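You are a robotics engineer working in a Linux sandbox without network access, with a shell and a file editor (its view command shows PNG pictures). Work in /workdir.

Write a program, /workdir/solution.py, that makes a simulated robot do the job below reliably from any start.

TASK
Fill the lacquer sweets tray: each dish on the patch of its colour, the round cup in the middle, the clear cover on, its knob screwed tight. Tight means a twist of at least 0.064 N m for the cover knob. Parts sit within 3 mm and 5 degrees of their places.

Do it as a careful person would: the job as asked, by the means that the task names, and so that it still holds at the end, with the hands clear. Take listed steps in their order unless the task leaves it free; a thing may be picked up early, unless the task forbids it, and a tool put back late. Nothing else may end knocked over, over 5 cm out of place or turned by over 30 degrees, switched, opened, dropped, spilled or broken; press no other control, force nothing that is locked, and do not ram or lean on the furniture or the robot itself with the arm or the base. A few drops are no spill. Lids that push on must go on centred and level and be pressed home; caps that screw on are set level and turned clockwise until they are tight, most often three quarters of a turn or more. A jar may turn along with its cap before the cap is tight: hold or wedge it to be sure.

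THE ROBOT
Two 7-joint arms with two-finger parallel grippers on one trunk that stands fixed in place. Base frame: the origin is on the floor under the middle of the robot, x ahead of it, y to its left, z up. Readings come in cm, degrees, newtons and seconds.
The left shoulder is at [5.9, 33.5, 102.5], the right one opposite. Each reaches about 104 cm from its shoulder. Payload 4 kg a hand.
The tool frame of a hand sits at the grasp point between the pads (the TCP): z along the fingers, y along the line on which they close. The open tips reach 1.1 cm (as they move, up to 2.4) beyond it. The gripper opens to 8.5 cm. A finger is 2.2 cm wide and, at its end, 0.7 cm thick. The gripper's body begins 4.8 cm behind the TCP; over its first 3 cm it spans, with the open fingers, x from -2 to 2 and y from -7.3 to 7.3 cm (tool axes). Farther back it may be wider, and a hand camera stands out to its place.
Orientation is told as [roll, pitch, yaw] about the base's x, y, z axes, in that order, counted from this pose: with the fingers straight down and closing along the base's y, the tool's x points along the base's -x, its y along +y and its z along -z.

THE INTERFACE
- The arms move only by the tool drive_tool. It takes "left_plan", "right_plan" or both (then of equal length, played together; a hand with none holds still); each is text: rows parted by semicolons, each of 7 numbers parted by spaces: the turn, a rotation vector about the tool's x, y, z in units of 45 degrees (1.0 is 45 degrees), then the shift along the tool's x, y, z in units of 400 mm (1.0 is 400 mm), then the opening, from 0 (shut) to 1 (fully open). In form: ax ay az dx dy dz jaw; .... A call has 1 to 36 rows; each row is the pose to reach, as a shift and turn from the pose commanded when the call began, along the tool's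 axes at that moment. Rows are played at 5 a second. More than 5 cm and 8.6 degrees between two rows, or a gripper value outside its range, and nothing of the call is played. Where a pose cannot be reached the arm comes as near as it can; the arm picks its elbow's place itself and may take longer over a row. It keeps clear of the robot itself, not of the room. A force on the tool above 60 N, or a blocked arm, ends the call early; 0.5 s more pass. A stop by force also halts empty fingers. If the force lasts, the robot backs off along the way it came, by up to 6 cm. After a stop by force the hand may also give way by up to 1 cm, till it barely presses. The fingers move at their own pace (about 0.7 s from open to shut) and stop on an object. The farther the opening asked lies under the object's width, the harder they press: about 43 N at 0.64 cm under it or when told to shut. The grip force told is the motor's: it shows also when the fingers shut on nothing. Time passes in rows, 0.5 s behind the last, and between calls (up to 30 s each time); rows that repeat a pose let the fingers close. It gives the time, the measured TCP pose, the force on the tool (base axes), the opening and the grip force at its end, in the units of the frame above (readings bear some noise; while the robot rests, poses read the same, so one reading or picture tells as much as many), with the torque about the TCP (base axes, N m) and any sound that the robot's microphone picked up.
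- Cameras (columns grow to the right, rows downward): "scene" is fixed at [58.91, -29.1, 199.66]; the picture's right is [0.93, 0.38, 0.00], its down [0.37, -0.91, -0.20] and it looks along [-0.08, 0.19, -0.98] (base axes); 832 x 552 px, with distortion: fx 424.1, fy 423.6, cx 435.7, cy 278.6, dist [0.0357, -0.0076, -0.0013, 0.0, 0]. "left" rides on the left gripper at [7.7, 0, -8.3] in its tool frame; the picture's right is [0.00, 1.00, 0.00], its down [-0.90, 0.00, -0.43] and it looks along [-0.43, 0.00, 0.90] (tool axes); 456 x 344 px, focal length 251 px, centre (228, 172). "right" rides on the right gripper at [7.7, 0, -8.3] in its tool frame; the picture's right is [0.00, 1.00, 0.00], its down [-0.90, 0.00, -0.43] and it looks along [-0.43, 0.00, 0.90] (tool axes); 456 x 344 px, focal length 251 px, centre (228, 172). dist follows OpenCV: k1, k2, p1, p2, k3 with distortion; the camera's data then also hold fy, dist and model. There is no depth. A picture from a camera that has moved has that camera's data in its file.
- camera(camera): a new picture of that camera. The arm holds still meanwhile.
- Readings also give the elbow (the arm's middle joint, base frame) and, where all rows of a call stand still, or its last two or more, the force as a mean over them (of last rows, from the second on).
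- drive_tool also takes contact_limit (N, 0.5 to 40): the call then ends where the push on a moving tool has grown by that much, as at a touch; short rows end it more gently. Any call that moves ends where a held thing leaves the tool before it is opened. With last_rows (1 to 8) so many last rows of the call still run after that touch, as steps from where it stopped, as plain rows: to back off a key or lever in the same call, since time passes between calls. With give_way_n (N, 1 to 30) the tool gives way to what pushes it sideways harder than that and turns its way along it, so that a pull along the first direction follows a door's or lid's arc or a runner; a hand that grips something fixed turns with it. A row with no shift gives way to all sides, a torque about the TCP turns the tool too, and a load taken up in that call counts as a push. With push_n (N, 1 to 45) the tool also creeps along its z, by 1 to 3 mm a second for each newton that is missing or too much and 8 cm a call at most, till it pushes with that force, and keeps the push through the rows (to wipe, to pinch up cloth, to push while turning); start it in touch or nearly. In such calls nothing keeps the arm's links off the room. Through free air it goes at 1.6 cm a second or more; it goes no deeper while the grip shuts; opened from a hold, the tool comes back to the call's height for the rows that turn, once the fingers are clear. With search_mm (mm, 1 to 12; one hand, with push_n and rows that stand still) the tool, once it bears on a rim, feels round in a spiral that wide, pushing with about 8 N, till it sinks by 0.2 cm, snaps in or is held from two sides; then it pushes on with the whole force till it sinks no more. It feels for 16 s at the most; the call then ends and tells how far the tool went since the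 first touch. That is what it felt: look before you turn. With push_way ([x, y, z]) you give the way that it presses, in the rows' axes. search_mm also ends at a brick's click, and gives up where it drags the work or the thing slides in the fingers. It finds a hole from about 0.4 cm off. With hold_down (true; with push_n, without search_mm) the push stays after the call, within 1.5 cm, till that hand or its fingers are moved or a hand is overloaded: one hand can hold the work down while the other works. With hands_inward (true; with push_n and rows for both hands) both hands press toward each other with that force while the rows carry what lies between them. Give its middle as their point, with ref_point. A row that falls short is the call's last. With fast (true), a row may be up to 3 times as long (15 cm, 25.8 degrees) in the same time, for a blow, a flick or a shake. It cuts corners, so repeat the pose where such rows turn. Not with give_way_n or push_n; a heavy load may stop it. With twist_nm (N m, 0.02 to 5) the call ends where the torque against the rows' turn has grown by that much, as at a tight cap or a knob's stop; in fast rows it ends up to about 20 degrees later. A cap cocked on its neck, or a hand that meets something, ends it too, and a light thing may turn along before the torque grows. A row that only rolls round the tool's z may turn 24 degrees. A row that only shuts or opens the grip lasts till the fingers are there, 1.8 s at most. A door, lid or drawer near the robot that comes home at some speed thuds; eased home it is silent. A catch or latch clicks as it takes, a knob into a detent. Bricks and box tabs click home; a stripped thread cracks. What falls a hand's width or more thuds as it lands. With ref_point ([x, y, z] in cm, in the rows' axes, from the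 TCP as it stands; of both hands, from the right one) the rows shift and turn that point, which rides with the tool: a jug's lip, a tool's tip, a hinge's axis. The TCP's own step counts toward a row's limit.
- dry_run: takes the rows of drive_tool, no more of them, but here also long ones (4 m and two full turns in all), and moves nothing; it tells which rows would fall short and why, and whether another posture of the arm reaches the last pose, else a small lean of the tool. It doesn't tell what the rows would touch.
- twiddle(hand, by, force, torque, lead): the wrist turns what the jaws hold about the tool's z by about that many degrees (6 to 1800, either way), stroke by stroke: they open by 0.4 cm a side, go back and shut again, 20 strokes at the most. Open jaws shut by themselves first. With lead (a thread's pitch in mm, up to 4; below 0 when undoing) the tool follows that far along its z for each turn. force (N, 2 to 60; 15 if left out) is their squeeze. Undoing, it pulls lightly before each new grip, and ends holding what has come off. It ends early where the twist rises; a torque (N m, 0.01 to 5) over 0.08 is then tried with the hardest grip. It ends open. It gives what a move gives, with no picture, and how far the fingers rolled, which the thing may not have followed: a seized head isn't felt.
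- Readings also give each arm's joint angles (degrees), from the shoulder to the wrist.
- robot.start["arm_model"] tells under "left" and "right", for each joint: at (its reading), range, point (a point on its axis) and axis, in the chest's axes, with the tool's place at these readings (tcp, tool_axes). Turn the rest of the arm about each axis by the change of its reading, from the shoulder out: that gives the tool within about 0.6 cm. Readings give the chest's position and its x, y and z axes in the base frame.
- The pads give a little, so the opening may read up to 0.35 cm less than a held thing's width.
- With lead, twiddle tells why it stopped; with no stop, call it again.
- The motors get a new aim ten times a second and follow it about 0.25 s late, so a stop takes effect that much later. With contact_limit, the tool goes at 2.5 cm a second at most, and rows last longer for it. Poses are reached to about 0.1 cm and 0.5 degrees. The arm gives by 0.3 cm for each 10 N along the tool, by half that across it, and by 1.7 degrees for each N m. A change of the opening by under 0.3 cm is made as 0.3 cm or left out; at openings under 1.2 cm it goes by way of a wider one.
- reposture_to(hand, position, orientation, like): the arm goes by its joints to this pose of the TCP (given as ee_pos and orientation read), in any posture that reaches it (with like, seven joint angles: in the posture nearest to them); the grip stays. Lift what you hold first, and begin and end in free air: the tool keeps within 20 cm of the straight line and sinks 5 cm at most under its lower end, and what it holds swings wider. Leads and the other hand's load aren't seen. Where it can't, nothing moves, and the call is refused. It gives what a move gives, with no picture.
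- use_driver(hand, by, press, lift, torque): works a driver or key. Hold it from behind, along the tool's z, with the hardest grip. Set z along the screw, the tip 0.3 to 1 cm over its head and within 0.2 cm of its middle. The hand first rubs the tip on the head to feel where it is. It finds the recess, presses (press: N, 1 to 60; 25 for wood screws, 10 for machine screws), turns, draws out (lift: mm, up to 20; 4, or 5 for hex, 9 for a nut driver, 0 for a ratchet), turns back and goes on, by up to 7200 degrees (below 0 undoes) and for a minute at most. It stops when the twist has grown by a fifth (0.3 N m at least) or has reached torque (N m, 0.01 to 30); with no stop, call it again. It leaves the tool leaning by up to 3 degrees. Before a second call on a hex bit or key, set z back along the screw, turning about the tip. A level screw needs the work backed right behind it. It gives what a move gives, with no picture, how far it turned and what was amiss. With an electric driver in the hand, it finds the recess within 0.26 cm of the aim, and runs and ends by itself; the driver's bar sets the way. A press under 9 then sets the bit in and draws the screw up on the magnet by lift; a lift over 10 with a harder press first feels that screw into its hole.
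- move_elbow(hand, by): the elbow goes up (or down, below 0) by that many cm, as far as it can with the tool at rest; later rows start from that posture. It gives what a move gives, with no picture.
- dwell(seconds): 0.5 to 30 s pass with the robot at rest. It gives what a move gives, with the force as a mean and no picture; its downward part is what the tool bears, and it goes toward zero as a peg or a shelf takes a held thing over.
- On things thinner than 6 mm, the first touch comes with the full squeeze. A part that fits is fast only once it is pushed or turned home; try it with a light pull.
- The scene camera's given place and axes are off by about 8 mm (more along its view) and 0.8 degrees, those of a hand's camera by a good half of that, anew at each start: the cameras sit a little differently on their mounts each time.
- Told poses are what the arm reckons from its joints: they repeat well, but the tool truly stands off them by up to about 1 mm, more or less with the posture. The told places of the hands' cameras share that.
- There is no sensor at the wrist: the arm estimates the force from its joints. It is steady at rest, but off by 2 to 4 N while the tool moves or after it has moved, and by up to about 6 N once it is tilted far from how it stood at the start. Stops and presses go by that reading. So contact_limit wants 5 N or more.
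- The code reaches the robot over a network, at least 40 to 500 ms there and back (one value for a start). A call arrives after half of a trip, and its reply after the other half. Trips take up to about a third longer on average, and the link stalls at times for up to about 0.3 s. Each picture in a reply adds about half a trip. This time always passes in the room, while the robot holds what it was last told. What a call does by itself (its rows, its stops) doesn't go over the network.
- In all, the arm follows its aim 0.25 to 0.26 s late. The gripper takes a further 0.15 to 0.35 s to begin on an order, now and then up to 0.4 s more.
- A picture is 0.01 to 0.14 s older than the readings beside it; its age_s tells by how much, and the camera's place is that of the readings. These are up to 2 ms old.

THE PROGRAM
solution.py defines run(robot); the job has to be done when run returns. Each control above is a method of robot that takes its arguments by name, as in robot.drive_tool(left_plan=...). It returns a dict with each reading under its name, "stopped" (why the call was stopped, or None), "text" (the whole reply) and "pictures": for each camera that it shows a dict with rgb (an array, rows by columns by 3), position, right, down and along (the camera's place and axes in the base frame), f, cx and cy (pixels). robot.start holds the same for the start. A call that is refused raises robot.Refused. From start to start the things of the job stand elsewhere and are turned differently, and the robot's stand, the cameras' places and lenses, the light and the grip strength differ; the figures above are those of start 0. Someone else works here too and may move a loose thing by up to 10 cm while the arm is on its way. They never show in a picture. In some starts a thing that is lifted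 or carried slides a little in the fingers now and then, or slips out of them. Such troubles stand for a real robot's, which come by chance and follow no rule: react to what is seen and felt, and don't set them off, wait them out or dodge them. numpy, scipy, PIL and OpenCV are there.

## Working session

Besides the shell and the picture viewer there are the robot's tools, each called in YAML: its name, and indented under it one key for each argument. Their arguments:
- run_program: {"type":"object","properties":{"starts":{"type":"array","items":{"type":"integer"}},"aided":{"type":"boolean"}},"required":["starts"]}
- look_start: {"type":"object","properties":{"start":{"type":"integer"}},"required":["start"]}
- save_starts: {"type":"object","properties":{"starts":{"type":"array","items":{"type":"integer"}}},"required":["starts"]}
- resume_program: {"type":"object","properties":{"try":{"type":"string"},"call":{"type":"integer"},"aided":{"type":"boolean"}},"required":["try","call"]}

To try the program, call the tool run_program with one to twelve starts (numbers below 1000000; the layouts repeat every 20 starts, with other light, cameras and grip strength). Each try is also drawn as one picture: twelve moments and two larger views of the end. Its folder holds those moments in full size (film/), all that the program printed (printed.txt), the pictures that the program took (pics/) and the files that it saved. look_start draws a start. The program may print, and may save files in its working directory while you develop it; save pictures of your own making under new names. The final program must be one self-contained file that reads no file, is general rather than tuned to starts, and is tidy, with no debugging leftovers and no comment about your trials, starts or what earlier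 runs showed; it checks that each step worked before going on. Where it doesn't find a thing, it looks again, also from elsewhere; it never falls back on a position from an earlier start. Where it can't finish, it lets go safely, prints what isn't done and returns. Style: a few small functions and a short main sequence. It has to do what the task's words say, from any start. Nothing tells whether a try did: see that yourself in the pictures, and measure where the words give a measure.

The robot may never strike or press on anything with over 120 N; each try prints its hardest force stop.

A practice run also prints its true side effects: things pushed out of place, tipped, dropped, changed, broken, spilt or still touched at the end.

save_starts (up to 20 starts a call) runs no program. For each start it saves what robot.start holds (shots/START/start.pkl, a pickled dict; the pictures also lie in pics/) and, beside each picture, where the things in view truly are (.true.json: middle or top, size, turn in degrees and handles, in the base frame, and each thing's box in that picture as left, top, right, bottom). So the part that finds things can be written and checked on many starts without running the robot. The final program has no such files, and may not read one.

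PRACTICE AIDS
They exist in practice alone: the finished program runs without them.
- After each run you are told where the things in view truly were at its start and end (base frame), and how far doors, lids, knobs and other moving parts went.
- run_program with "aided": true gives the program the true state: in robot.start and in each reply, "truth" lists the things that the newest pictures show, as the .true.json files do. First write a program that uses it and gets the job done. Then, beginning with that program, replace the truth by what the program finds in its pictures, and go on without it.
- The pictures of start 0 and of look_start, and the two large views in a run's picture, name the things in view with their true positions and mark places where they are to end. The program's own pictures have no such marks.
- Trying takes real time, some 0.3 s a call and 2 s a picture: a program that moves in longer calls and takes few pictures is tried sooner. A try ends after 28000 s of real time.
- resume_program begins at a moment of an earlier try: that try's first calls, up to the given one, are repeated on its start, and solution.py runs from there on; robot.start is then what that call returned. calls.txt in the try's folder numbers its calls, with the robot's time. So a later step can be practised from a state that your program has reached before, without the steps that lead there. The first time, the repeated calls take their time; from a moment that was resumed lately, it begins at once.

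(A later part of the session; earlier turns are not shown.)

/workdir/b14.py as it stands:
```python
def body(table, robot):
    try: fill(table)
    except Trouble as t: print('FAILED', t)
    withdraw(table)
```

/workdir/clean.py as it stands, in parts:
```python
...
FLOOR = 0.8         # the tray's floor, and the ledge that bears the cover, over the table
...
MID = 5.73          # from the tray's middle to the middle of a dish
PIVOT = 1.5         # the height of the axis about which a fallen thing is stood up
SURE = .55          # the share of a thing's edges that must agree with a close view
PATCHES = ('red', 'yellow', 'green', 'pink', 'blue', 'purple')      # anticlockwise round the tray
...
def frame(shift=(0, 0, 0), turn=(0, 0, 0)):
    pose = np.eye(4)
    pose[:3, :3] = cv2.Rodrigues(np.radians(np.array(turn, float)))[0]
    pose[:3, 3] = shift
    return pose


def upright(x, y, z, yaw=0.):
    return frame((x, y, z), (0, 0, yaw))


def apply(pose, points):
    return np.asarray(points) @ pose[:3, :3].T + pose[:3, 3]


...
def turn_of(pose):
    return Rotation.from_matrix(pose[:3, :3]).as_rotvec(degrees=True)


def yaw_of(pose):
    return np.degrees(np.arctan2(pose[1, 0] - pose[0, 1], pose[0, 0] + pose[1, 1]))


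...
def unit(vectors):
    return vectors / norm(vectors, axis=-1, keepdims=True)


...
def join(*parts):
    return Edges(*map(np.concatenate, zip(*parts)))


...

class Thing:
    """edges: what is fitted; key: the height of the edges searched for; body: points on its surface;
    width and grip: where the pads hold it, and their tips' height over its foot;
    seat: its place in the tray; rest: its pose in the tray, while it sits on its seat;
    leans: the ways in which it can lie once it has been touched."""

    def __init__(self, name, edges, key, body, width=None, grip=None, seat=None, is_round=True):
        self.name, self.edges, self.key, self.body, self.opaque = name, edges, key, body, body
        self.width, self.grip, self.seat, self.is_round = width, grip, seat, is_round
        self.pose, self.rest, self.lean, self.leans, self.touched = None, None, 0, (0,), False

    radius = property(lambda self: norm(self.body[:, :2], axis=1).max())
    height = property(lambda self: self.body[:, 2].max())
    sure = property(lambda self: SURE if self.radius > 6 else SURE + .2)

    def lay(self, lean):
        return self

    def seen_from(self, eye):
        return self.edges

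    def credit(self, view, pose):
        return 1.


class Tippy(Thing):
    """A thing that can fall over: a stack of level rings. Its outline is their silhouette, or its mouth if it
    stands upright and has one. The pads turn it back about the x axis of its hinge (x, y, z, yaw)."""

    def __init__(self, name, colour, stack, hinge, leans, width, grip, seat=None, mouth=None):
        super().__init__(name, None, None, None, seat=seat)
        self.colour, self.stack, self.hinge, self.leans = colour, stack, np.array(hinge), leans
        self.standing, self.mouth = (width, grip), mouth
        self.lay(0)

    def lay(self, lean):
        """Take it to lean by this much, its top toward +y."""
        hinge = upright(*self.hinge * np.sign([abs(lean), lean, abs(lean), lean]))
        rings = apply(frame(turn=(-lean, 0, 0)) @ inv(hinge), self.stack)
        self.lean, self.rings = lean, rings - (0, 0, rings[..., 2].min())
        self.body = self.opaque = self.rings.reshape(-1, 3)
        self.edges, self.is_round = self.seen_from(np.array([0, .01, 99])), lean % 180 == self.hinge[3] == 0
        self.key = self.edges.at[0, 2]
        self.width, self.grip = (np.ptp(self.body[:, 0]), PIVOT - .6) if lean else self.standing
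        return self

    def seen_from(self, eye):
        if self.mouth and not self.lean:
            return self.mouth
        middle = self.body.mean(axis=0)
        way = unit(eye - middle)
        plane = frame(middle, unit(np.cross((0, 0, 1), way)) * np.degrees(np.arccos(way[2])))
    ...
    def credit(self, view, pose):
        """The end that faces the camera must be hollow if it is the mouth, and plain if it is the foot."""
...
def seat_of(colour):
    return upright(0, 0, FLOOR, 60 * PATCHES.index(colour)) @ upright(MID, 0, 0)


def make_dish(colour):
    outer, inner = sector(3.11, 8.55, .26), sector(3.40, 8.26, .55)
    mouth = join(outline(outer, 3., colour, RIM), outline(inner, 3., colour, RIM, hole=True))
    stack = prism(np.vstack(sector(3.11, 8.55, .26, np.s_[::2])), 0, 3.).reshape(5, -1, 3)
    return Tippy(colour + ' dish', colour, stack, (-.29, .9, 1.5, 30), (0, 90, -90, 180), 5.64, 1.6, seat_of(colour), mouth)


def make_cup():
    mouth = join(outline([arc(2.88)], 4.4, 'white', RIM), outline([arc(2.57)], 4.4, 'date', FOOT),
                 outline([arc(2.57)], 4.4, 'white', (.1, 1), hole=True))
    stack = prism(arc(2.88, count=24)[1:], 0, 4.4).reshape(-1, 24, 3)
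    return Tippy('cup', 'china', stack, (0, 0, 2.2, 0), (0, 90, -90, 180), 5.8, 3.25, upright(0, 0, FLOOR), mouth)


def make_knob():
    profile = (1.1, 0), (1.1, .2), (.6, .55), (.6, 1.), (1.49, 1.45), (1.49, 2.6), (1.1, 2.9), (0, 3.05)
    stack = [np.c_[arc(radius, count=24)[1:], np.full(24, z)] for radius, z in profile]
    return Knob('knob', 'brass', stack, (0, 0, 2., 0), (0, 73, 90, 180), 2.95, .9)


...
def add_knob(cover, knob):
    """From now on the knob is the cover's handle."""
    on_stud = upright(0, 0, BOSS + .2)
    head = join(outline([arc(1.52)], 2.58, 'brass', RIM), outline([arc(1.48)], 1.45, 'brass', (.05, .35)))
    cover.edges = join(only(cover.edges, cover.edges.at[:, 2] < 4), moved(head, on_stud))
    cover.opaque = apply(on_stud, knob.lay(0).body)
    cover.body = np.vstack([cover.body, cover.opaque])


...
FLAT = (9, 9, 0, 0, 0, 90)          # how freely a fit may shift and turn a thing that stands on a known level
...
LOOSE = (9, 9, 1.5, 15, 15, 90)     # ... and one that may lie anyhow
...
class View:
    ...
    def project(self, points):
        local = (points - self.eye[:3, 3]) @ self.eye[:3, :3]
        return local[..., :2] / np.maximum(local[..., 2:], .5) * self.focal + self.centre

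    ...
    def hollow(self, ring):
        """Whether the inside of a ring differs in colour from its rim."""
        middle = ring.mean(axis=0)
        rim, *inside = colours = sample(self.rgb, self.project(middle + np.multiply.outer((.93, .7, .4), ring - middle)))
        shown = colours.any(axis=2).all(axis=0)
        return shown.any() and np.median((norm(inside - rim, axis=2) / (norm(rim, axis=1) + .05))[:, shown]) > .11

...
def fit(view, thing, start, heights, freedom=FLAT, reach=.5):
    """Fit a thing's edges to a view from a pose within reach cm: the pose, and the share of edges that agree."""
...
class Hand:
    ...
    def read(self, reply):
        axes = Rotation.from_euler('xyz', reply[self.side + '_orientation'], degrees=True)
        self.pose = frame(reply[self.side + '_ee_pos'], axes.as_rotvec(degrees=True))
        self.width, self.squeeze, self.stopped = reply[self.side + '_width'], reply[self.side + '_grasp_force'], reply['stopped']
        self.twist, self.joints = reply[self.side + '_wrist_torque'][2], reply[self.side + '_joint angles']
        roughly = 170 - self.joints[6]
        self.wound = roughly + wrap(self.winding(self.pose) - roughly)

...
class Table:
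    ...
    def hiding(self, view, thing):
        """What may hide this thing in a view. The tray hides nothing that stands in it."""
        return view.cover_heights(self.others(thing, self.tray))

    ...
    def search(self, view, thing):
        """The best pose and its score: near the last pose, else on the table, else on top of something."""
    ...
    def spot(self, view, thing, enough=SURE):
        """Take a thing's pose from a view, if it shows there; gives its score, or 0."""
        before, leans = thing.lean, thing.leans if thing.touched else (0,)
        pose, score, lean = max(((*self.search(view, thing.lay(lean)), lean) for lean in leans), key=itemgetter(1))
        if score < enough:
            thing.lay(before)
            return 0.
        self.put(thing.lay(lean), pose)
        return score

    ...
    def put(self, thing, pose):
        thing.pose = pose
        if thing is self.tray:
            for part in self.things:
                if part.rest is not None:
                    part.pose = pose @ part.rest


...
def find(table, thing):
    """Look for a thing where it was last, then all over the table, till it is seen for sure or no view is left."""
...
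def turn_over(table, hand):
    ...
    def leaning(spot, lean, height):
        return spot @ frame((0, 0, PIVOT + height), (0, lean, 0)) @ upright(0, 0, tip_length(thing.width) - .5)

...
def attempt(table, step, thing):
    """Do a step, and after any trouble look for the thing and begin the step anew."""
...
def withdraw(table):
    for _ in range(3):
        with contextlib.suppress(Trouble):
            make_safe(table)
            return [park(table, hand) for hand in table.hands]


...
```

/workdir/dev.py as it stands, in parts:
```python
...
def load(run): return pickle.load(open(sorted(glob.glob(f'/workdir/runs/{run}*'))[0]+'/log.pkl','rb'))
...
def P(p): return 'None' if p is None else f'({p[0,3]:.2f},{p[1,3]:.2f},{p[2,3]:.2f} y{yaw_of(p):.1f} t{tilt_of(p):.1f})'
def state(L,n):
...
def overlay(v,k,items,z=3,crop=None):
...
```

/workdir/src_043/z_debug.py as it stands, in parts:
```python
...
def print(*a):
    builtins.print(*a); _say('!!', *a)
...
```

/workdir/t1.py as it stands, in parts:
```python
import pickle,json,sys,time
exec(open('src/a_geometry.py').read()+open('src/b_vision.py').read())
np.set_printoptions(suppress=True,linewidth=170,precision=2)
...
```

```bash
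cd /workdir; cp -r src src_045; python - <<'E'
import re
def sub(f,a,b):
    s=open(f).read(); assert s.count(a)==1,(f,a,s.count(a)); open(f,'w').write(s.replace(a,b))
A='src/a_geometry.py'
sub(A,"PIVOT = 1.5         # the height of the axis about which a fallen thing is stood up\n","")
sub(A,'''class Thing:
    """edges''','''# A way to lie: leaning about the x axis of a hinge (x, y, z, yaw), the top toward +y. The pads take the thing
# at the hinge, their tips at the height of grip, and turn it back.
Way = namedtuple('Way', 'lean hinge grip', defaults=[.9])
STANDING = Way(0, (0, 0, 0, 0))


class Thing:
    """edges''')
sub(A,"    leans: the ways in which it can lie once it has been touched.","    falls: the other ways in which it can lie once it has been touched.")
sub(A,"self.pose, self.rest, self.lean, self.leans, self.touched = None, None, 0, (0,), False\n\n","self.pose, self.rest, self.way, self.falls, self.touched = None, None, STANDING, [], False\n\n    lean = property(lambda self: self.way.lean)\n")
sub(A,"    def lay(self, lean):\n        return self\n","    def lay(self, way):\n        return self\n")
s=open(A).read()
a=s.index('    """A thing that can fall over'); b=s.index('    def seen_from(self, eye):\n        if self.mouth')
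s=s[:a]+'''    """A thing that can fall over: a stack of level rings. Its outline is their silhouette, or its mouth if it
    stands upright and has one."""

    def __init__(self, name, colour, stack, falls, width, grip, seat=None, mouth=None):
        super().__init__(name, None, None, None, seat=seat)
        self.colour, self.stack, self.falls, self.standing, self.mouth = colour, stack, falls, (width, grip), mouth
        self.lay(STANDING)

    def lay(self, way):
        rings = apply(frame(turn=(-way.lean, 0, 0)) @ inv(upright(*way.hinge)), self.stack)
        self.way, self.rings = way, rings - (0, 0, rings[..., 2].min())
        self.body = self.opaque = self.rings.reshape(-1, 3)
        self.edges = self.seen_from(np.array([0, .01, 99]))
        self.key, self.is_round = self.edges.at[0, 2], np.ptp(norm(rings[0, :, :2], axis=1)) < .01
        self.width, self.grip = (np.ptp(self.body[:, 0]), way.grip) if way.lean else self.standing
        return self

'''+s[b:]
open(A,'w').write(s)
sub(A,"    return Tippy(colour + ' dish', colour, stack, (-.29, .9, 1.5, 30), (0, 90, -90, 180), 5.64, 1.6, seat_of(colour), mouth)",
"""    left, right, back = (-.29, .9, 1.5, 30), (-.29, -.9, 1.5, -30), (1.8, 0, 1.5, -90)
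    falls = [Way(90, left), Way(-90, right), Way(90, back, .55), Way(180, left)]
    return Tippy(colour + ' dish', colour, stack, falls, 5.64, 1.6, seat_of(colour), mouth)""")
sub(A,"    return Tippy('cup', 'china', stack, (0, 0, 2.2, 0), (0, 90, -90, 180), 5.8, 3.25, upright(0, 0, FLOOR), mouth)",
"""    falls = [Way(lean, (0, 0, 2.2, 0)) for lean in (90, -90, 180)]
    return Tippy('cup', 'china', stack, falls, 5.8, 3.25, upright(0, 0, FLOOR), mouth)""")
sub(A,"stack, (0, 0, 2., 0), (0, 73, 90, 180), 2.95, .9)","stack, [Way(lean, (0, 0, 2., 0)) for lean in (73, 90, 180)], 2.95, .9)")
sub(A,"knob.lay(0).body","knob.lay(STANDING).body")
D='src/d_table.py'
sub(D,"""        before, leans = thing.lean, thing.leans if thing.touched else (0,)
        pose, score, lean = max(((*self.search(view, thing.lay(lean)), lean) for lean in leans), key=itemgetter(1))""",
"""        before, ways = thing.way, [STANDING] + thing.falls * thing.touched
        pose, score, way = max(((*self.search(view, thing.lay(way)), way) for way in ways), key=itemgetter(1))""")
sub(D,"self.put(thing.lay(lean), pose)","self.put(thing.lay(way), pose)")
F='src/f_job.py'
sub(F,"frame((0, 0, PIVOT + height), (0, lean, 0))","frame((0, 0, thing.grip + .6 + height), (0, lean, 0))")
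E
./build.sh; grep -n "PIVOT\|leans\|\.lay(" clean.py
cat > t_back.py <<'E'
from dev import *
import time
L=load('045')
ims=[]
for k in L['looks']:
    n=k['n']
    if n<69: continue
    t,v,k=state(L,n); t.solid,t.mapped=L['solid'],True
    g=t.dishes[2]; g.touched=True
    if n>77: g.pose=upright(65.6,8,83,-62)
    t0=time.time()
    res=[(*t.search(v,g.lay(w)),w) for w in [STANDING]+g.falls]
    b=max(res,key=itemgetter(1))
    print(n,' '.join(f'{r[1]:.2f}' for r in res),P(b[0]),b[2].lean,b[2].hinge[3],f'{time.time()-t0:.1f}s',flush=True)
    if n in (69,71,74,77,80,84,109,111):
        g.lay(res[3][2]); ims.append(overlay(v,k,[(g,res[3][0],t.hiding(v,g))],z=1))
    if n>135: break
cv2.imwrite('v/s.png',np.vstack([np.hstack(ims[:4]),np.hstack(ims[4:8])]))
E
rm -f v/s.png; python t_back.py
```

```text
1155 clean.py
169:        self.lay(STANDING)
256:    cover.opaque = apply(on_stud, knob.lay(STANDING).body)
643:        pose, score, way = max(((*self.search(view, thing.lay(way)), way) for way in ways), key=itemgetter(1))
645:            thing.lay(before)
647:        self.put(thing.lay(way), pose)
69 0.28 0.22 0.28 0.24 0.09 (67.14,7.64,82.80 y-61.3 t0.0) 0 0 2.5s
71 0.29 0.33 0.33 0.24 0.27 (65.69,8.33,82.80 y-160.3 t0.0) 90 30 3.6s
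74 0.24 0.25 0.22 0.19 0.34 (65.17,6.71,82.80 y-92.5 t0.0) 180 30 2.8s
77 0.35 0.57 0.57 0.71 0.30 (60.96,0.08,82.00 y-171.6 t0.0) 90 -90 2.9s
80 0.16 0.18 0.40 0.27 0.46 (60.71,0.18,82.00 y-138.9 t0.0) 180 30 3.6s
82 0.00 0.00 0.00 0.00 0.00 (65.60,8.00,82.80 y-62.0 t0.0) 0 0 3.0s
84 0.24 0.24 0.24 0.25 0.51 (65.33,6.85,82.80 y-89.0 t0.0) 180 30 4.1s
86 0.00 0.00 0.00 0.00 0.00 (65.60,8.00,82.80 y-62.0 t0.0) 0 0 3.1s
89 0.00 0.05 0.01 0.55 0.09 (79.13,62.17,82.00 y9.3 t0.0) 90 -90 3.2s
91 0.39 0.66 0.47 0.97 0.31 (60.73,0.02,82.00 y7.1 t0.0) 90 -90 3.5s
94 0.41 0.35 0.24 0.17 0.06 (62.07,1.25,82.00 y168.8 t0.0) 0 0 3.8s
96 0.10 0.30 0.32 0.46 0.57 (79.04,-28.17,82.00 y-99.7 t0.0) 180 30 3.3s
98 0.63 0.48 0.48 0.86 0.72 (61.18,0.25,82.00 y-167.4 t0.0) 90 -90 3.3s
100 0.00 0.00 0.00 0.00 0.00 (65.60,8.00,82.80 y-62.0 t0.0) 0 0 3.0s
103 0.01 0.71 0.21 0.56 0.61 (80.32,-27.77,82.00 y80.8 t0.0) 90 30 3.5s
105 0.37 0.63 0.63 0.85 0.25 (60.87,0.01,82.00 y-171.2 t0.0) 90 -90 3.7s
109 0.19 0.40 0.40 0.41 0.21 (61.00,-0.06,82.00 y7.3 t0.0) 90 -90 1.7s
111 0.24 0.45 0.45 0.49 0.25 (61.02,0.05,82.00 y-171.7 t0.0) 90 -90 2.6s
113 0.24 0.53 0.53 0.58 0.30 (61.07,0.06,82.00 y-171.8 t0.0) 90 -90 3.8s
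116 0.31 0.27 0.24 0.25 0.40 (65.00,8.76,82.80 y-85.1 t0.0) 180 30 3.1s
118 0.27 0.39 0.39 0.30 0.49 (65.11,8.82,82.80 y-83.1 t0.0) 180 30 3.2s
122 0.39 0.54 0.64 0.72 0.48 (60.77,-0.04,82.00 y4.3 t0.0) 90 -90 4.2s
124 0.00 0.00 0.00 0.00 0.00 (65.60,8.00,82.80 y-62.0 t0.0) 0 0 3.4s
126 0.21 0.21 0.25 0.21 0.52 (65.31,6.89,82.80 y-89.2 t0.0) 180 30 4.5s
128 0.00 0.00 0.00 0.00 0.00 (65.60,8.00,82.80 y-62.0 t0.0) 0 0 3.5s
131 0.00 0.27 0.08 0.31 0.08 (79.26,62.02,82.00 y7.5 t0.0) 90 -90 3.6s
133 0.48 0.16 0.28 0.96 0.29 (60.74,-0.02,82.00 y7.5 t0.0) 90 -90 4.4s
136 0.37 0.22 0.23 0.22 0.28 (61.99,0.46,82.00 y116.0 t0.0) 0 0 4.6s
```

View /workdir/v/s.png

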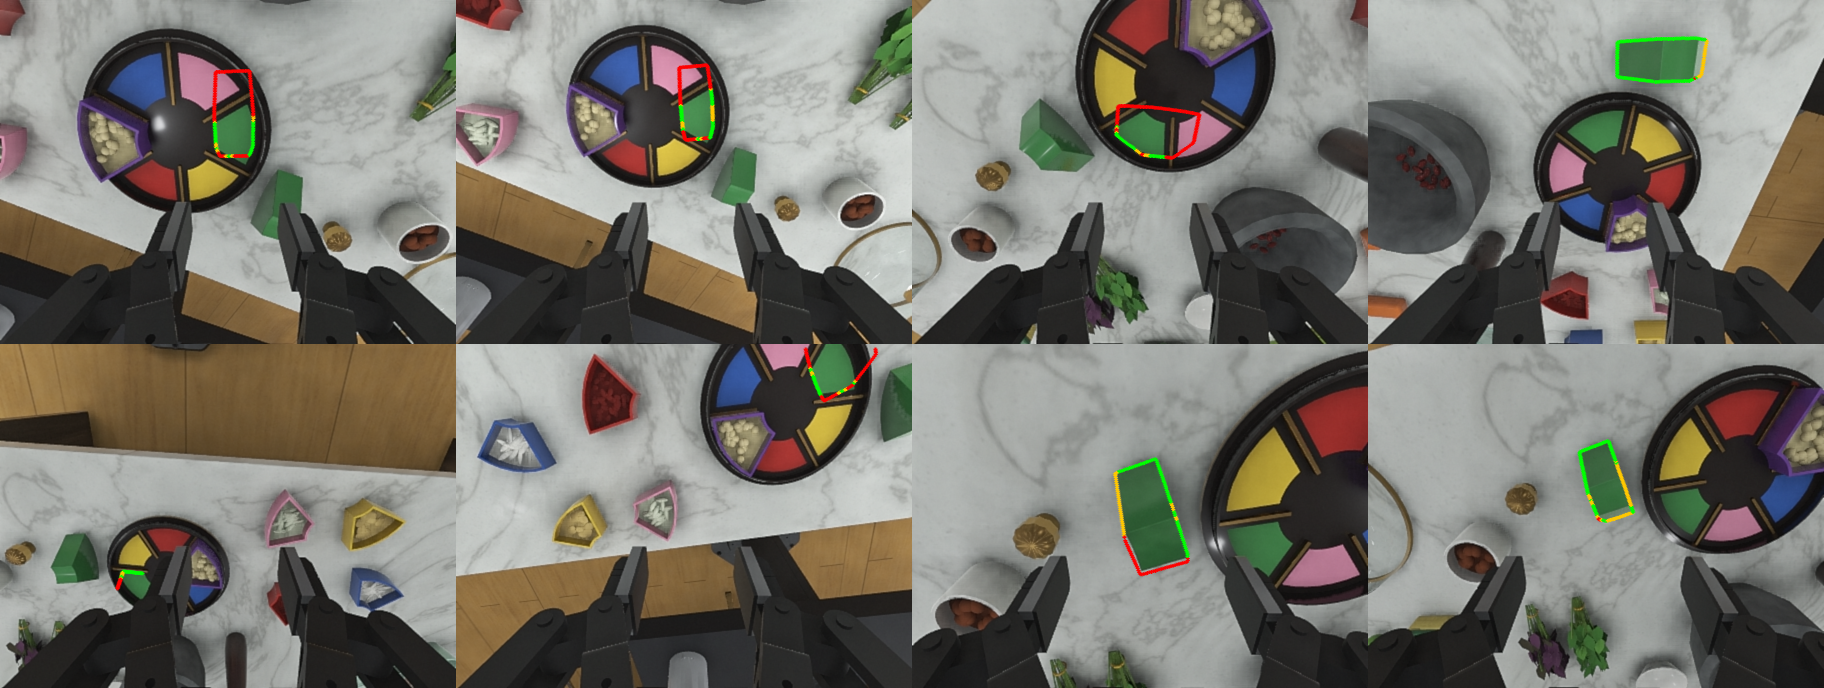

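```bash
cd /workdir; cat > t_back2.py <<'E'
from dev import *
L=load('045')
ims=[]
for n in (69,71,74,77,80,91,98,105,109,111,113,122,133):
    t,v,k=state(L,n); t.solid,t.mapped=L['solid'],True
    g=t.dishes[2]; g.touched=True; g.lay(g.falls[2]); H=t.hiding(v,g)
    out=[]
    for yaw in (8,-172):
      for roll in (-15,0,15):
        st=upright(60.9,0,82,yaw)@frame((0,0,8.55),(0,roll,0))@frame((0,0,-8.55))
        p,s=fit(v,g,st,H,LOOSE,.8); p,s=fit(v,g,p,H,LOOSE,.4); out.append((s,p,yaw,roll))
    s,p,yaw,roll=max(out,key=itemgetter(0))
    print(n,f'{s:.2f}',P(p),yaw,roll,turn_of(inv(upright(0,0,0,yaw_of(p)))@p),'lowest',apply(p,g.body)[:,2].min().round(2),'mid',apply(p,g.body.mean(0)))
    ims.append(overlay(v,k,[(g,p,H)],z=1))
cv2.imwrite('v/s.png',np.vstack([np.hstack(ims[:4]),np.hstack(ims[4:8]),np.hstack(ims[8:12])]))
E
rm -f v/s.png; python t_back2.py; ls runs/045_start106; grep -i green runs/045_start106/*.txt | grep -v debug | head
```

```text
69 0.42 (60.97,-0.21,82.71 y11.1 t9.7) 8 0 [-9.29  2.86  0.  ] lowest 82.45 mid [61.01  0.23 85.34]
71 0.84 (60.82,-0.30,80.94 y-172.3 t5.7) -172 0 [-1.25  5.57  0.  ] lowest 80.87 mid [60.57 -0.39 83.59]
74 0.69 (61.06,-0.07,81.93 y-172.9 t4.3) -172 15 [-4.03  1.39  0.  ] lowest 81.82 mid [61.02 -0.27 84.59]
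77 0.69 (60.71,0.40,81.20 y7.5 t13.4) 8 0 [ 8.07 10.65 -0.  ] lowest 80.84 mid [61.24  0.09 83.79]
80 0.82 (61.35,-0.27,81.10 y7.8 t8.6) 8 0 [8.29 2.35 0.  ] lowest 80.87 mid [61.51 -0.63 83.73]
91 0.88 (60.43,0.37,82.67 y18.2 t13.3) 8 -15 [ -1.04 -13.3   -0.  ] lowest 82.41 mid [59.84  0.22 85.27]
98 0.74 (61.13,0.03,82.12 y-162.8 t7.0) -172 0 [ 4.61 -5.31  0.  ] lowest 81.96 mid [61.31  0.3  84.76]
105 0.83 (61.88,0.29,82.00 y9.1 t11.8) 8 -15 [  1.63 -11.68   0.  ] lowest 81.77 mid [61.36  0.13 84.61]
109 0.61 (60.92,0.16,80.85 y10.4 t9.2) 8 0 [6.48 6.46 0.  ] lowest 80.62 mid [61.27 -0.08 83.48]
111 0.82 (61.15,0.06,81.56 y-171.9 t3.4) -172 -15 [-1.45  3.05 -0.  ] lowest 81.5 mid [61.02 -0.03 84.22]
113 0.79 (61.22,-0.24,78.27 y-172.7 t12.6) -172 15 [ -2.15 -12.43   0.  ] lowest 78.0 mid [61.8  -0.26 80.87]
122 0.47 (60.49,-0.13,82.22 y-0.1 t5.6) 8 0 [-1.06  5.49  0.  ] lowest 82.16 mid [60.74 -0.08 84.88]
133 0.98 (61.11,-0.17,81.71 y7.8 t1.2) 8 0 [-0.76 -0.94 -0.  ] lowest 81.69 mid [61.06 -0.14 84.38]
calls.txt
debug.txt
film
film.png
log.pkl
pics
printed.txt
solution.py
runs/045_start106/printed.txt:Trouble: the green dish slipped out of the fingers
runs/045_start106/printed.txt:Trouble: the fingers did not get round the green dish
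runs/045_start106/printed.txt:Trouble: the fingers did not get round the green dish
runs/045_start106/printed.txt:Trouble: the fingers did not get round the green dish
runs/045_start106/printed.txt:Trouble: the fingers did not get round the green dish
runs/045_start106/printed.txt:Trouble: the fingers did not get round the green dish
runs/045_start106/printed.txt:Trouble: the fingers did not get round the green dish
runs/045_start106/printed.txt:FAILED gave up on the green dish
```

View /workdir/v/s.png

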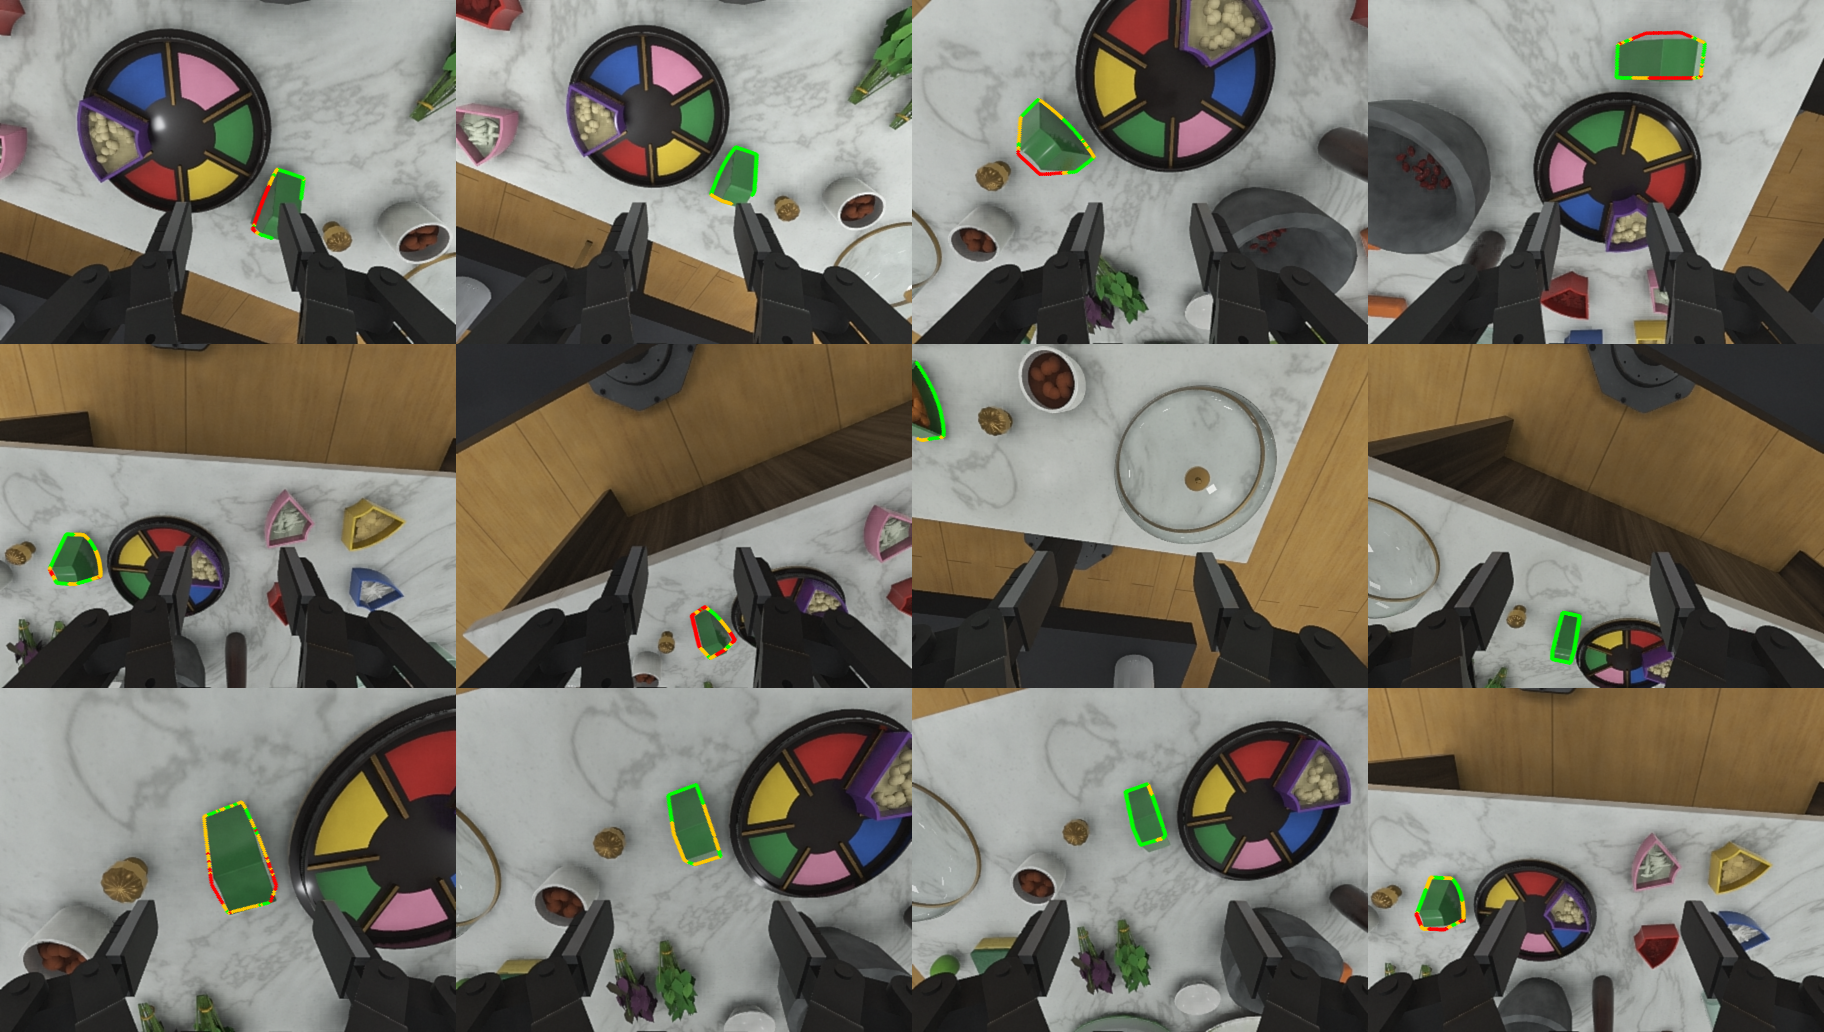

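```bash
cd /workdir; cat > t_back3.py <<'E'
from dev import *
L=load('045')
S=[]
for n in (69,71,74,77,80,91,98,105,109,111,113,122,133):
    t,v,k=state(L,n); t.solid,t.mapped=L['solid'],True
    g=t.dishes[2]; g.touched=True; S.append((n,t,v,k,g,t.hiding(v,g)))
for roll in range(-28,29,4):
    row=[];ps=[]
    for n,t,v,k,g,H in S:
        g.lay(Way(90,(1.8,0,1.5,-90+roll),.55))
        p,s=max((fit(v,g,upright(61+dx,0,82,8),H,FLAT,.8) for dx in (-.8,0,.8)),key=itemgetter(1)); row.append(s); ps.append(p[:2,3])
    print(roll,np.round(row,2),f'{np.mean(row):.2f}',np.median(ps,0),np.std(ps,0))
E
python t_back3.py
```

```text
-28 [0.13 0.14 0.31 0.47 0.24 0.3  0.15 0.48 0.33 0.37 0.36 0.36 0.1 ] 0.29 [60.48  0.07] [0.65 0.26]
-24 [0.15 0.15 0.34 0.47 0.28 0.32 0.16 0.52 0.32 0.33 0.45 0.27 0.62] 0.34 [60.29  0.1 ] [0.91 0.2 ]
-20 [0.16 0.52 0.38 0.48 0.37 0.2  0.17 0.61 0.33 0.32 0.5  0.41 0.62] 0.39 [60.33  0.06] [0.79 0.14]
-16 [0.55 0.16 0.39 0.51 0.48 0.21 0.2  0.68 0.36 0.35 0.5  0.45 0.66] 0.42 [60.51 -0.  ] [0.49 0.08]
-12 [0.69 0.18 0.4  0.55 0.52 0.72 0.21 0.71 0.38 0.49 0.39 0.48 0.68] 0.49 [60.68  0.02] [0.64 0.06]
-8 [0.73 0.19 0.17 0.59 0.17 0.85 0.22 0.81 0.4  0.52 0.49 0.56 0.83] 0.50 [60.77 -0.  ] [0.36 0.07]
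-4 [0.79 0.2  0.2  0.65 0.61 0.92 0.23 0.85 0.42 0.55 0.48 0.62 0.9 ] 0.57 [60.81 -0.01] [0.31 0.07]
0 [0.92 0.26 0.22 0.71 0.75 0.97 0.26 0.85 0.44 0.49 0.59 0.71 0.96] 0.62 [60.88  0.01] [0.21 0.07]
4 [0.3  0.3  0.25 0.84 0.9  0.94 0.27 0.85 0.53 0.62 0.64 0.89 0.94] 0.64 [60.99  0.04] [0.07 0.07]
8 [0.26 0.26 0.23 0.78 0.74 0.86 0.26 0.84 0.55 0.44 0.61 0.74 0.85] 0.57 [61.07  0.06] [0.08 0.06]
12 [0.23 0.24 0.66 0.77 0.62 0.75 0.24 0.8  0.43 0.4  0.39 0.64 0.75] 0.53 [61.09  0.06] [0.39 0.1 ]
16 [0.18 0.22 0.55 0.56 0.54 0.58 0.22 0.79 0.45 0.43 0.34 0.56 0.69] 0.47 [61.1   0.09] [0.25 0.15]
20 [0.17 0.2  0.48 0.47 0.48 0.48 0.23 0.69 0.44 0.42 0.35 0.5  0.46] 0.41 [61.09  0.17] [0.29 0.31]
24 [0.16 0.18 0.51 0.41 0.45 0.6  0.21 0.61 0.42 0.42 0.43 0.46 0.63] 0.42 [61.16  0.18] [0.39 0.24]
28 [0.13 0.15 0.13 0.38 0.41 0.53 0.17 0.57 0.43 0.41 0.44 0.42 0.54] 0.36 [61.07  0.22] [0.53 0.33]
```

```bash
cd /workdir; cat > t_back4.py <<'E'
from dev import *
L=load('045')
ims=[];ims2=[]
for n in (69,74,77,80,91,98,109,111,113,133):
    t,v,k=state(L,n); t.solid,t.mapped=L['solid'],True
    g=t.dishes[2]; g.touched=True; H=t.hiding(v,g)
    g.lay(Way(90,(1.8,0,1.5,-93),.55))
    p,s=fit(v,g,upright(61,0,82,-172),H,FLAT,.5)
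    foot,mouth=apply(p,g.rings[[0,-1]])
    print(n,P(p),f'{s:.2f}',g.credit(v,p),[(round(unit(v.eye[:3,3]-e.mean(0))@unit(e[0]-o[0]),2),v.hollow(e)) for e,o in ((foot,mouth),(mouth,foot))])
    c=v.project(apply(p,g.body.mean(0))); r=int(5.5*v.focal/norm(p[:3,3]-v.eye[:3,3]))+4
    z=6
    a=overlay(v,k,[(g,p,H)],z=z); b=overlay(v,k,[],z=z)
    for im,o in ((a,ims),(b,ims2)):
        o.append(cv2.resize(cv2.getRectSubPix(im,(2*r*z,2*r*z),tuple(map(float,c*z))),(360,360),interpolation=cv2.INTER_AREA))
cv2.imwrite('v/s.png',np.vstack([np.hstack(x) for x in (ims[:5],ims2[:5],ims[5:],ims2[5:])]))
E
rm -f v/s.png; python t_back4.py
```

```text
69 (60.90,0.03,82.00 y-171.9 t0.0) 0.93 1.0 [(np.float64(0.3), np.False_), (np.float64(-0.4), np.True_)]
74 (61.04,0.02,82.00 y-172.6 t0.0) 0.78 1.0 [(np.float64(0.41), np.False_), (np.float64(-0.5), np.True_)]
77 (60.99,0.09,82.00 y-171.7 t0.0) 0.84 0.85 [(np.float64(-0.09), np.True_), (np.float64(-0.03), np.True_)]
80 (60.93,0.00,82.00 y-173.4 t0.0) 0.26 0.3 [(np.float64(0.52), np.True_), (np.float64(-0.57), np.True_)]
91 (60.88,0.03,82.00 y-171.8 t0.0) 0.29 0.3 [(np.float64(0.3), np.True_), (np.float64(-0.36), np.True_)]
98 (61.17,0.23,82.00 y-169.8 t0.0) 0.88 1.0 [(np.float64(-0.67), np.False_), (np.float64(0.63), np.True_)]
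109 (61.03,-0.06,82.00 y-172.8 t0.0) 0.41 0.85 [(np.float64(0.03), np.False_), (np.float64(-0.19), np.True_)]
111 (61.03,0.08,82.00 y-171.4 t0.0) 0.61 0.85 [(np.float64(0.02), np.False_), (np.float64(-0.14), np.True_)]
113 (61.06,0.08,82.00 y-171.4 t0.0) 0.64 0.85 [(np.float64(0.03), np.False_), (np.float64(-0.13), np.True_)]
133 (60.89,-0.02,82.00 y-171.6 t0.0) 0.28 0.3 [(np.float64(0.31), np.True_), (np.float64(-0.36), np.False_)]
```

View /workdir/v/s.png

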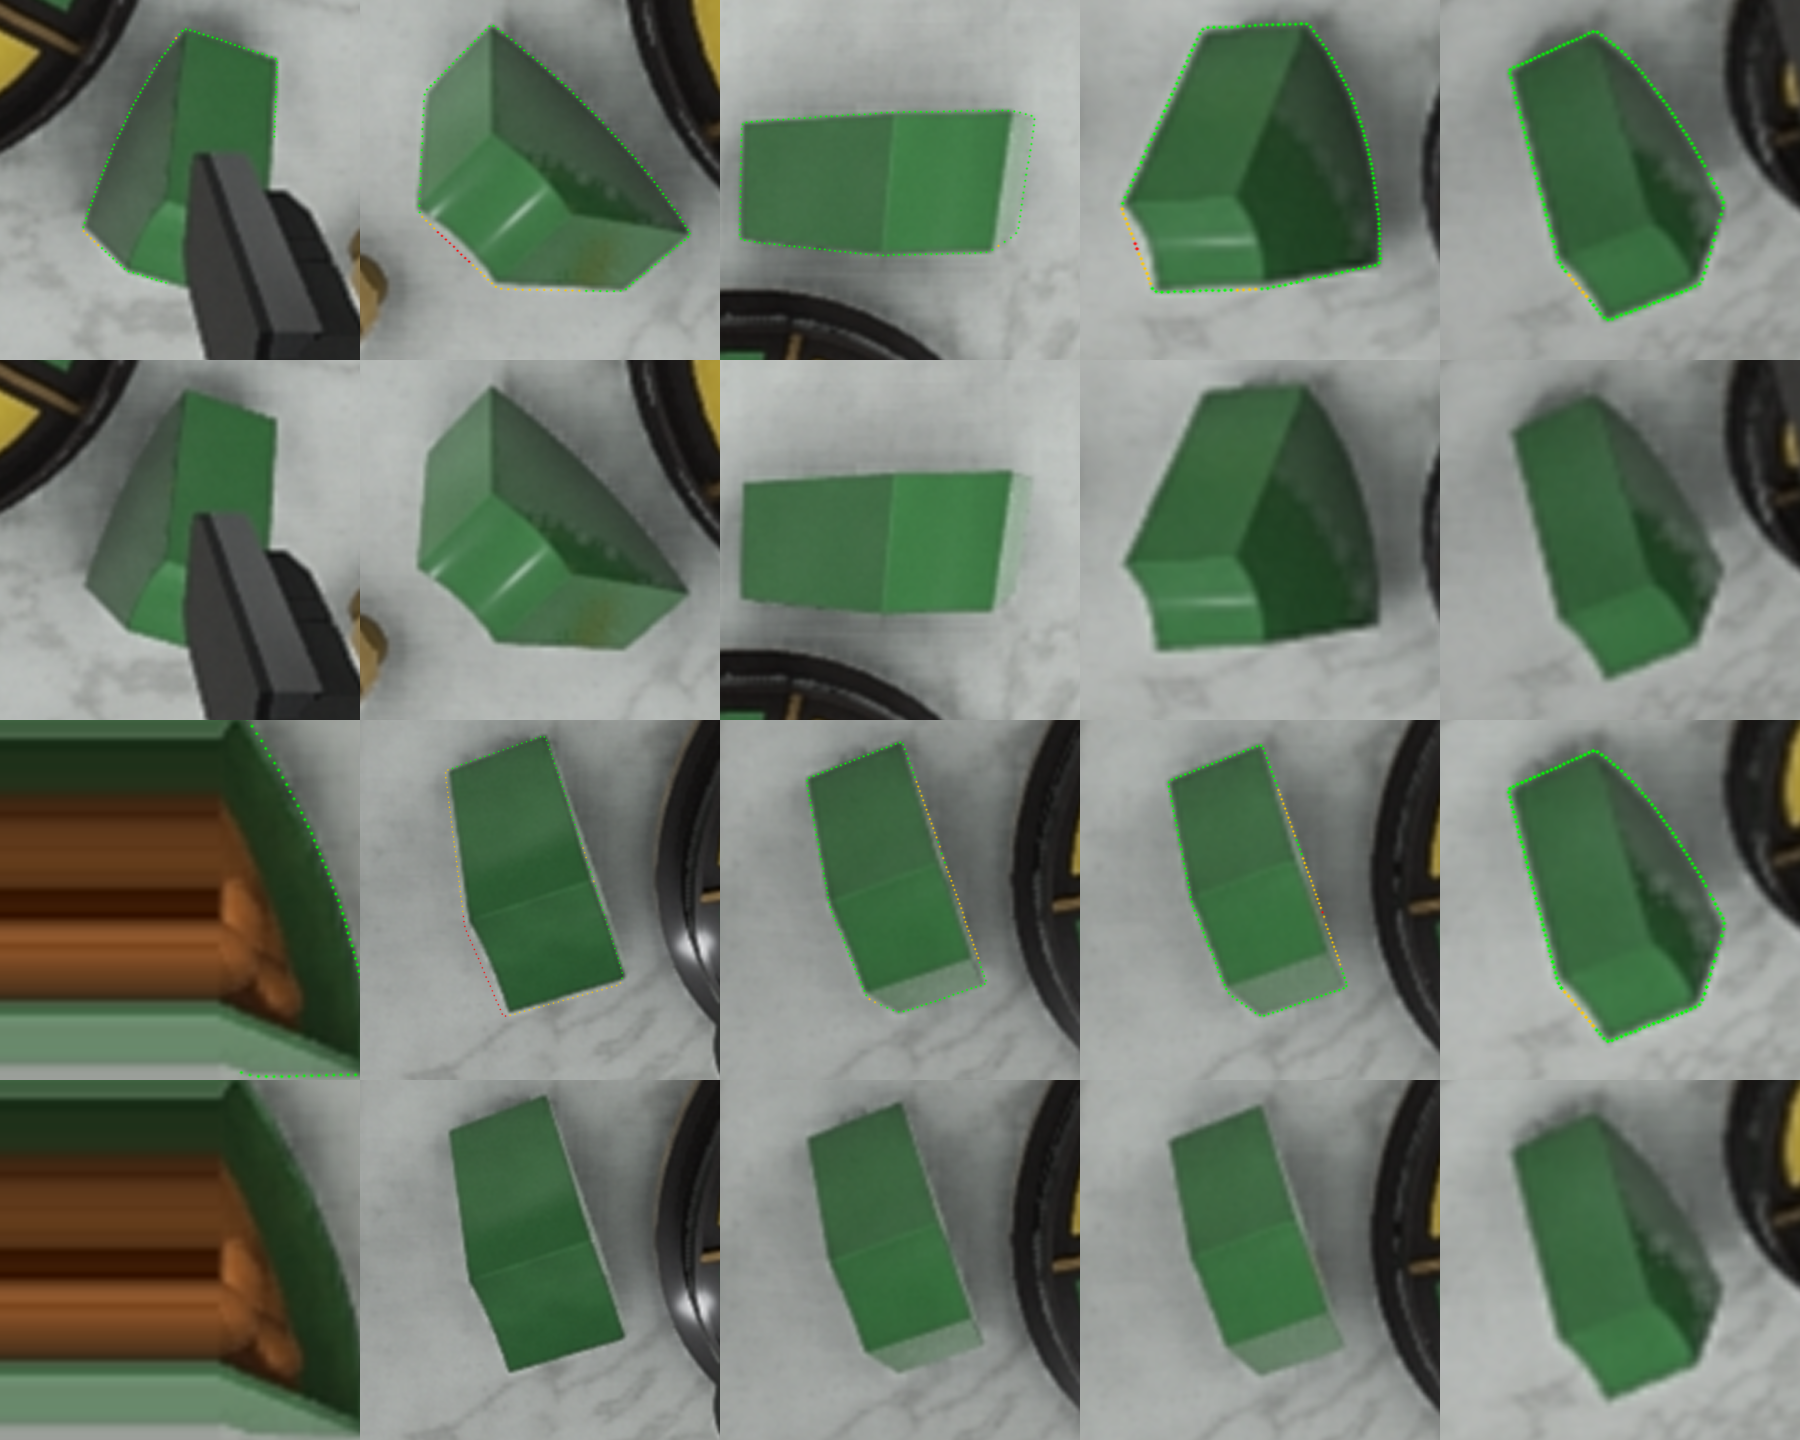

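```bash
cd /workdir; python - <<'E'
def sub(f,a,b):
    s=open(f).read(); assert s.count(a)==1,(f,a,s.count(a)); open(f,'w').write(s.replace(a,b))
sub('src/a_geometry.py',"""    left, right, back = (-.29, .9, 1.5, 30), (-.29, -.9, 1.5, -30), (1.8, 0, 1.5, -90)
    falls = [Way(90, left), Way(-90, right), Way(90, back, .55), Way(180, left)]
""","""    on_side = [Way(90 * sign, (-.29, .9 * sign, 1.5, 30 * sign)) for sign in (1, -1)]
    on_back = [Way(90 * sign, (1.8, 0, 1.5, -90 * sign), .55) for sign in (1, -1)]
    falls = [*on_side, *on_back, on_side[0]._replace(lean=180)]
""")
E
cat > b15.py <<'E'
def body(table, robot):
    g = table.dishes[2]; g.touched = True
    try:
        find(table, g)
        attempt(table, bring, g)
        print('brought')
    except Trouble as t: print('FAILED', t)
    withdraw(table)
E
python mkresume.py 045 69 b15.py
```

```text
1156 clean.py
```

resume_program:
  try: "045_start106"
  call: 125

```text
start 106: the program ran to its end; ended at 310 s after 34 calls; force stops 0; side effects: none; picture: runs/046_start106/film.png
truly, at the start (base frame, cm): lacquer sweets tray middle [62.9, 13.1, 83.0], turned 88.0 degrees; red sweets dish middle [66.6, 32.5, 83.5], turned -22.0 degrees; yellow sweets dish middle [51.7, 41.1, 83.5], turned -50.0 degrees; green sweets dish middle [68.6, -3.2, 83.5], turned 5.0 degrees; pink sweets dish middle [52.5, 30.3, 83.5], turned 168.0 degrees; blue sweets dish middle [63.6, 45.4, 83.5], turned 71.0 degrees; purple sweets dish middle [51.7, -4.9, 83.5], turned 45.0 degrees; round sweets cup middle [65.5, -15.5, 84.2], turned -90.0 degrees; clear tray cover middle [58.4, -32.3, 85.0], turned -23.0 degrees; cover knob middle [60.5, -8.8, 83.5], turned 68.0 degrees; pestle middle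 [78.0, 25.0, 90.0], turned -90.0 degrees
truly, at the end (base frame, cm): lacquer sweets tray middle [62.9, 13.1, 83.0], turned 88.0 degrees; red sweets dish middle [66.6, 32.5, 83.5], turned -22.0 degrees; yellow sweets dish middle [51.7, 41.1, 83.5], turned -50.0 degrees; green sweets dish middle [65.7, 8.1, 84.3], turned -153.0 degrees; pink sweets dish middle [52.5, 30.3, 83.5], turned 168.0 degrees; blue sweets dish middle [63.6, 45.4, 83.5], turned 71.0 degrees; purple sweets dish middle [60.4, 18.1, 84.3], turned 28.0 degrees; round sweets cup middle [65.5, -15.5, 84.2], turned -90.0 degrees; clear tray cover middle [58.4, -32.3, 85.0], turned -23.0 degrees; cover knob middle [60.5, -8.8, 83.5], turned 68.0 degrees
brought
```

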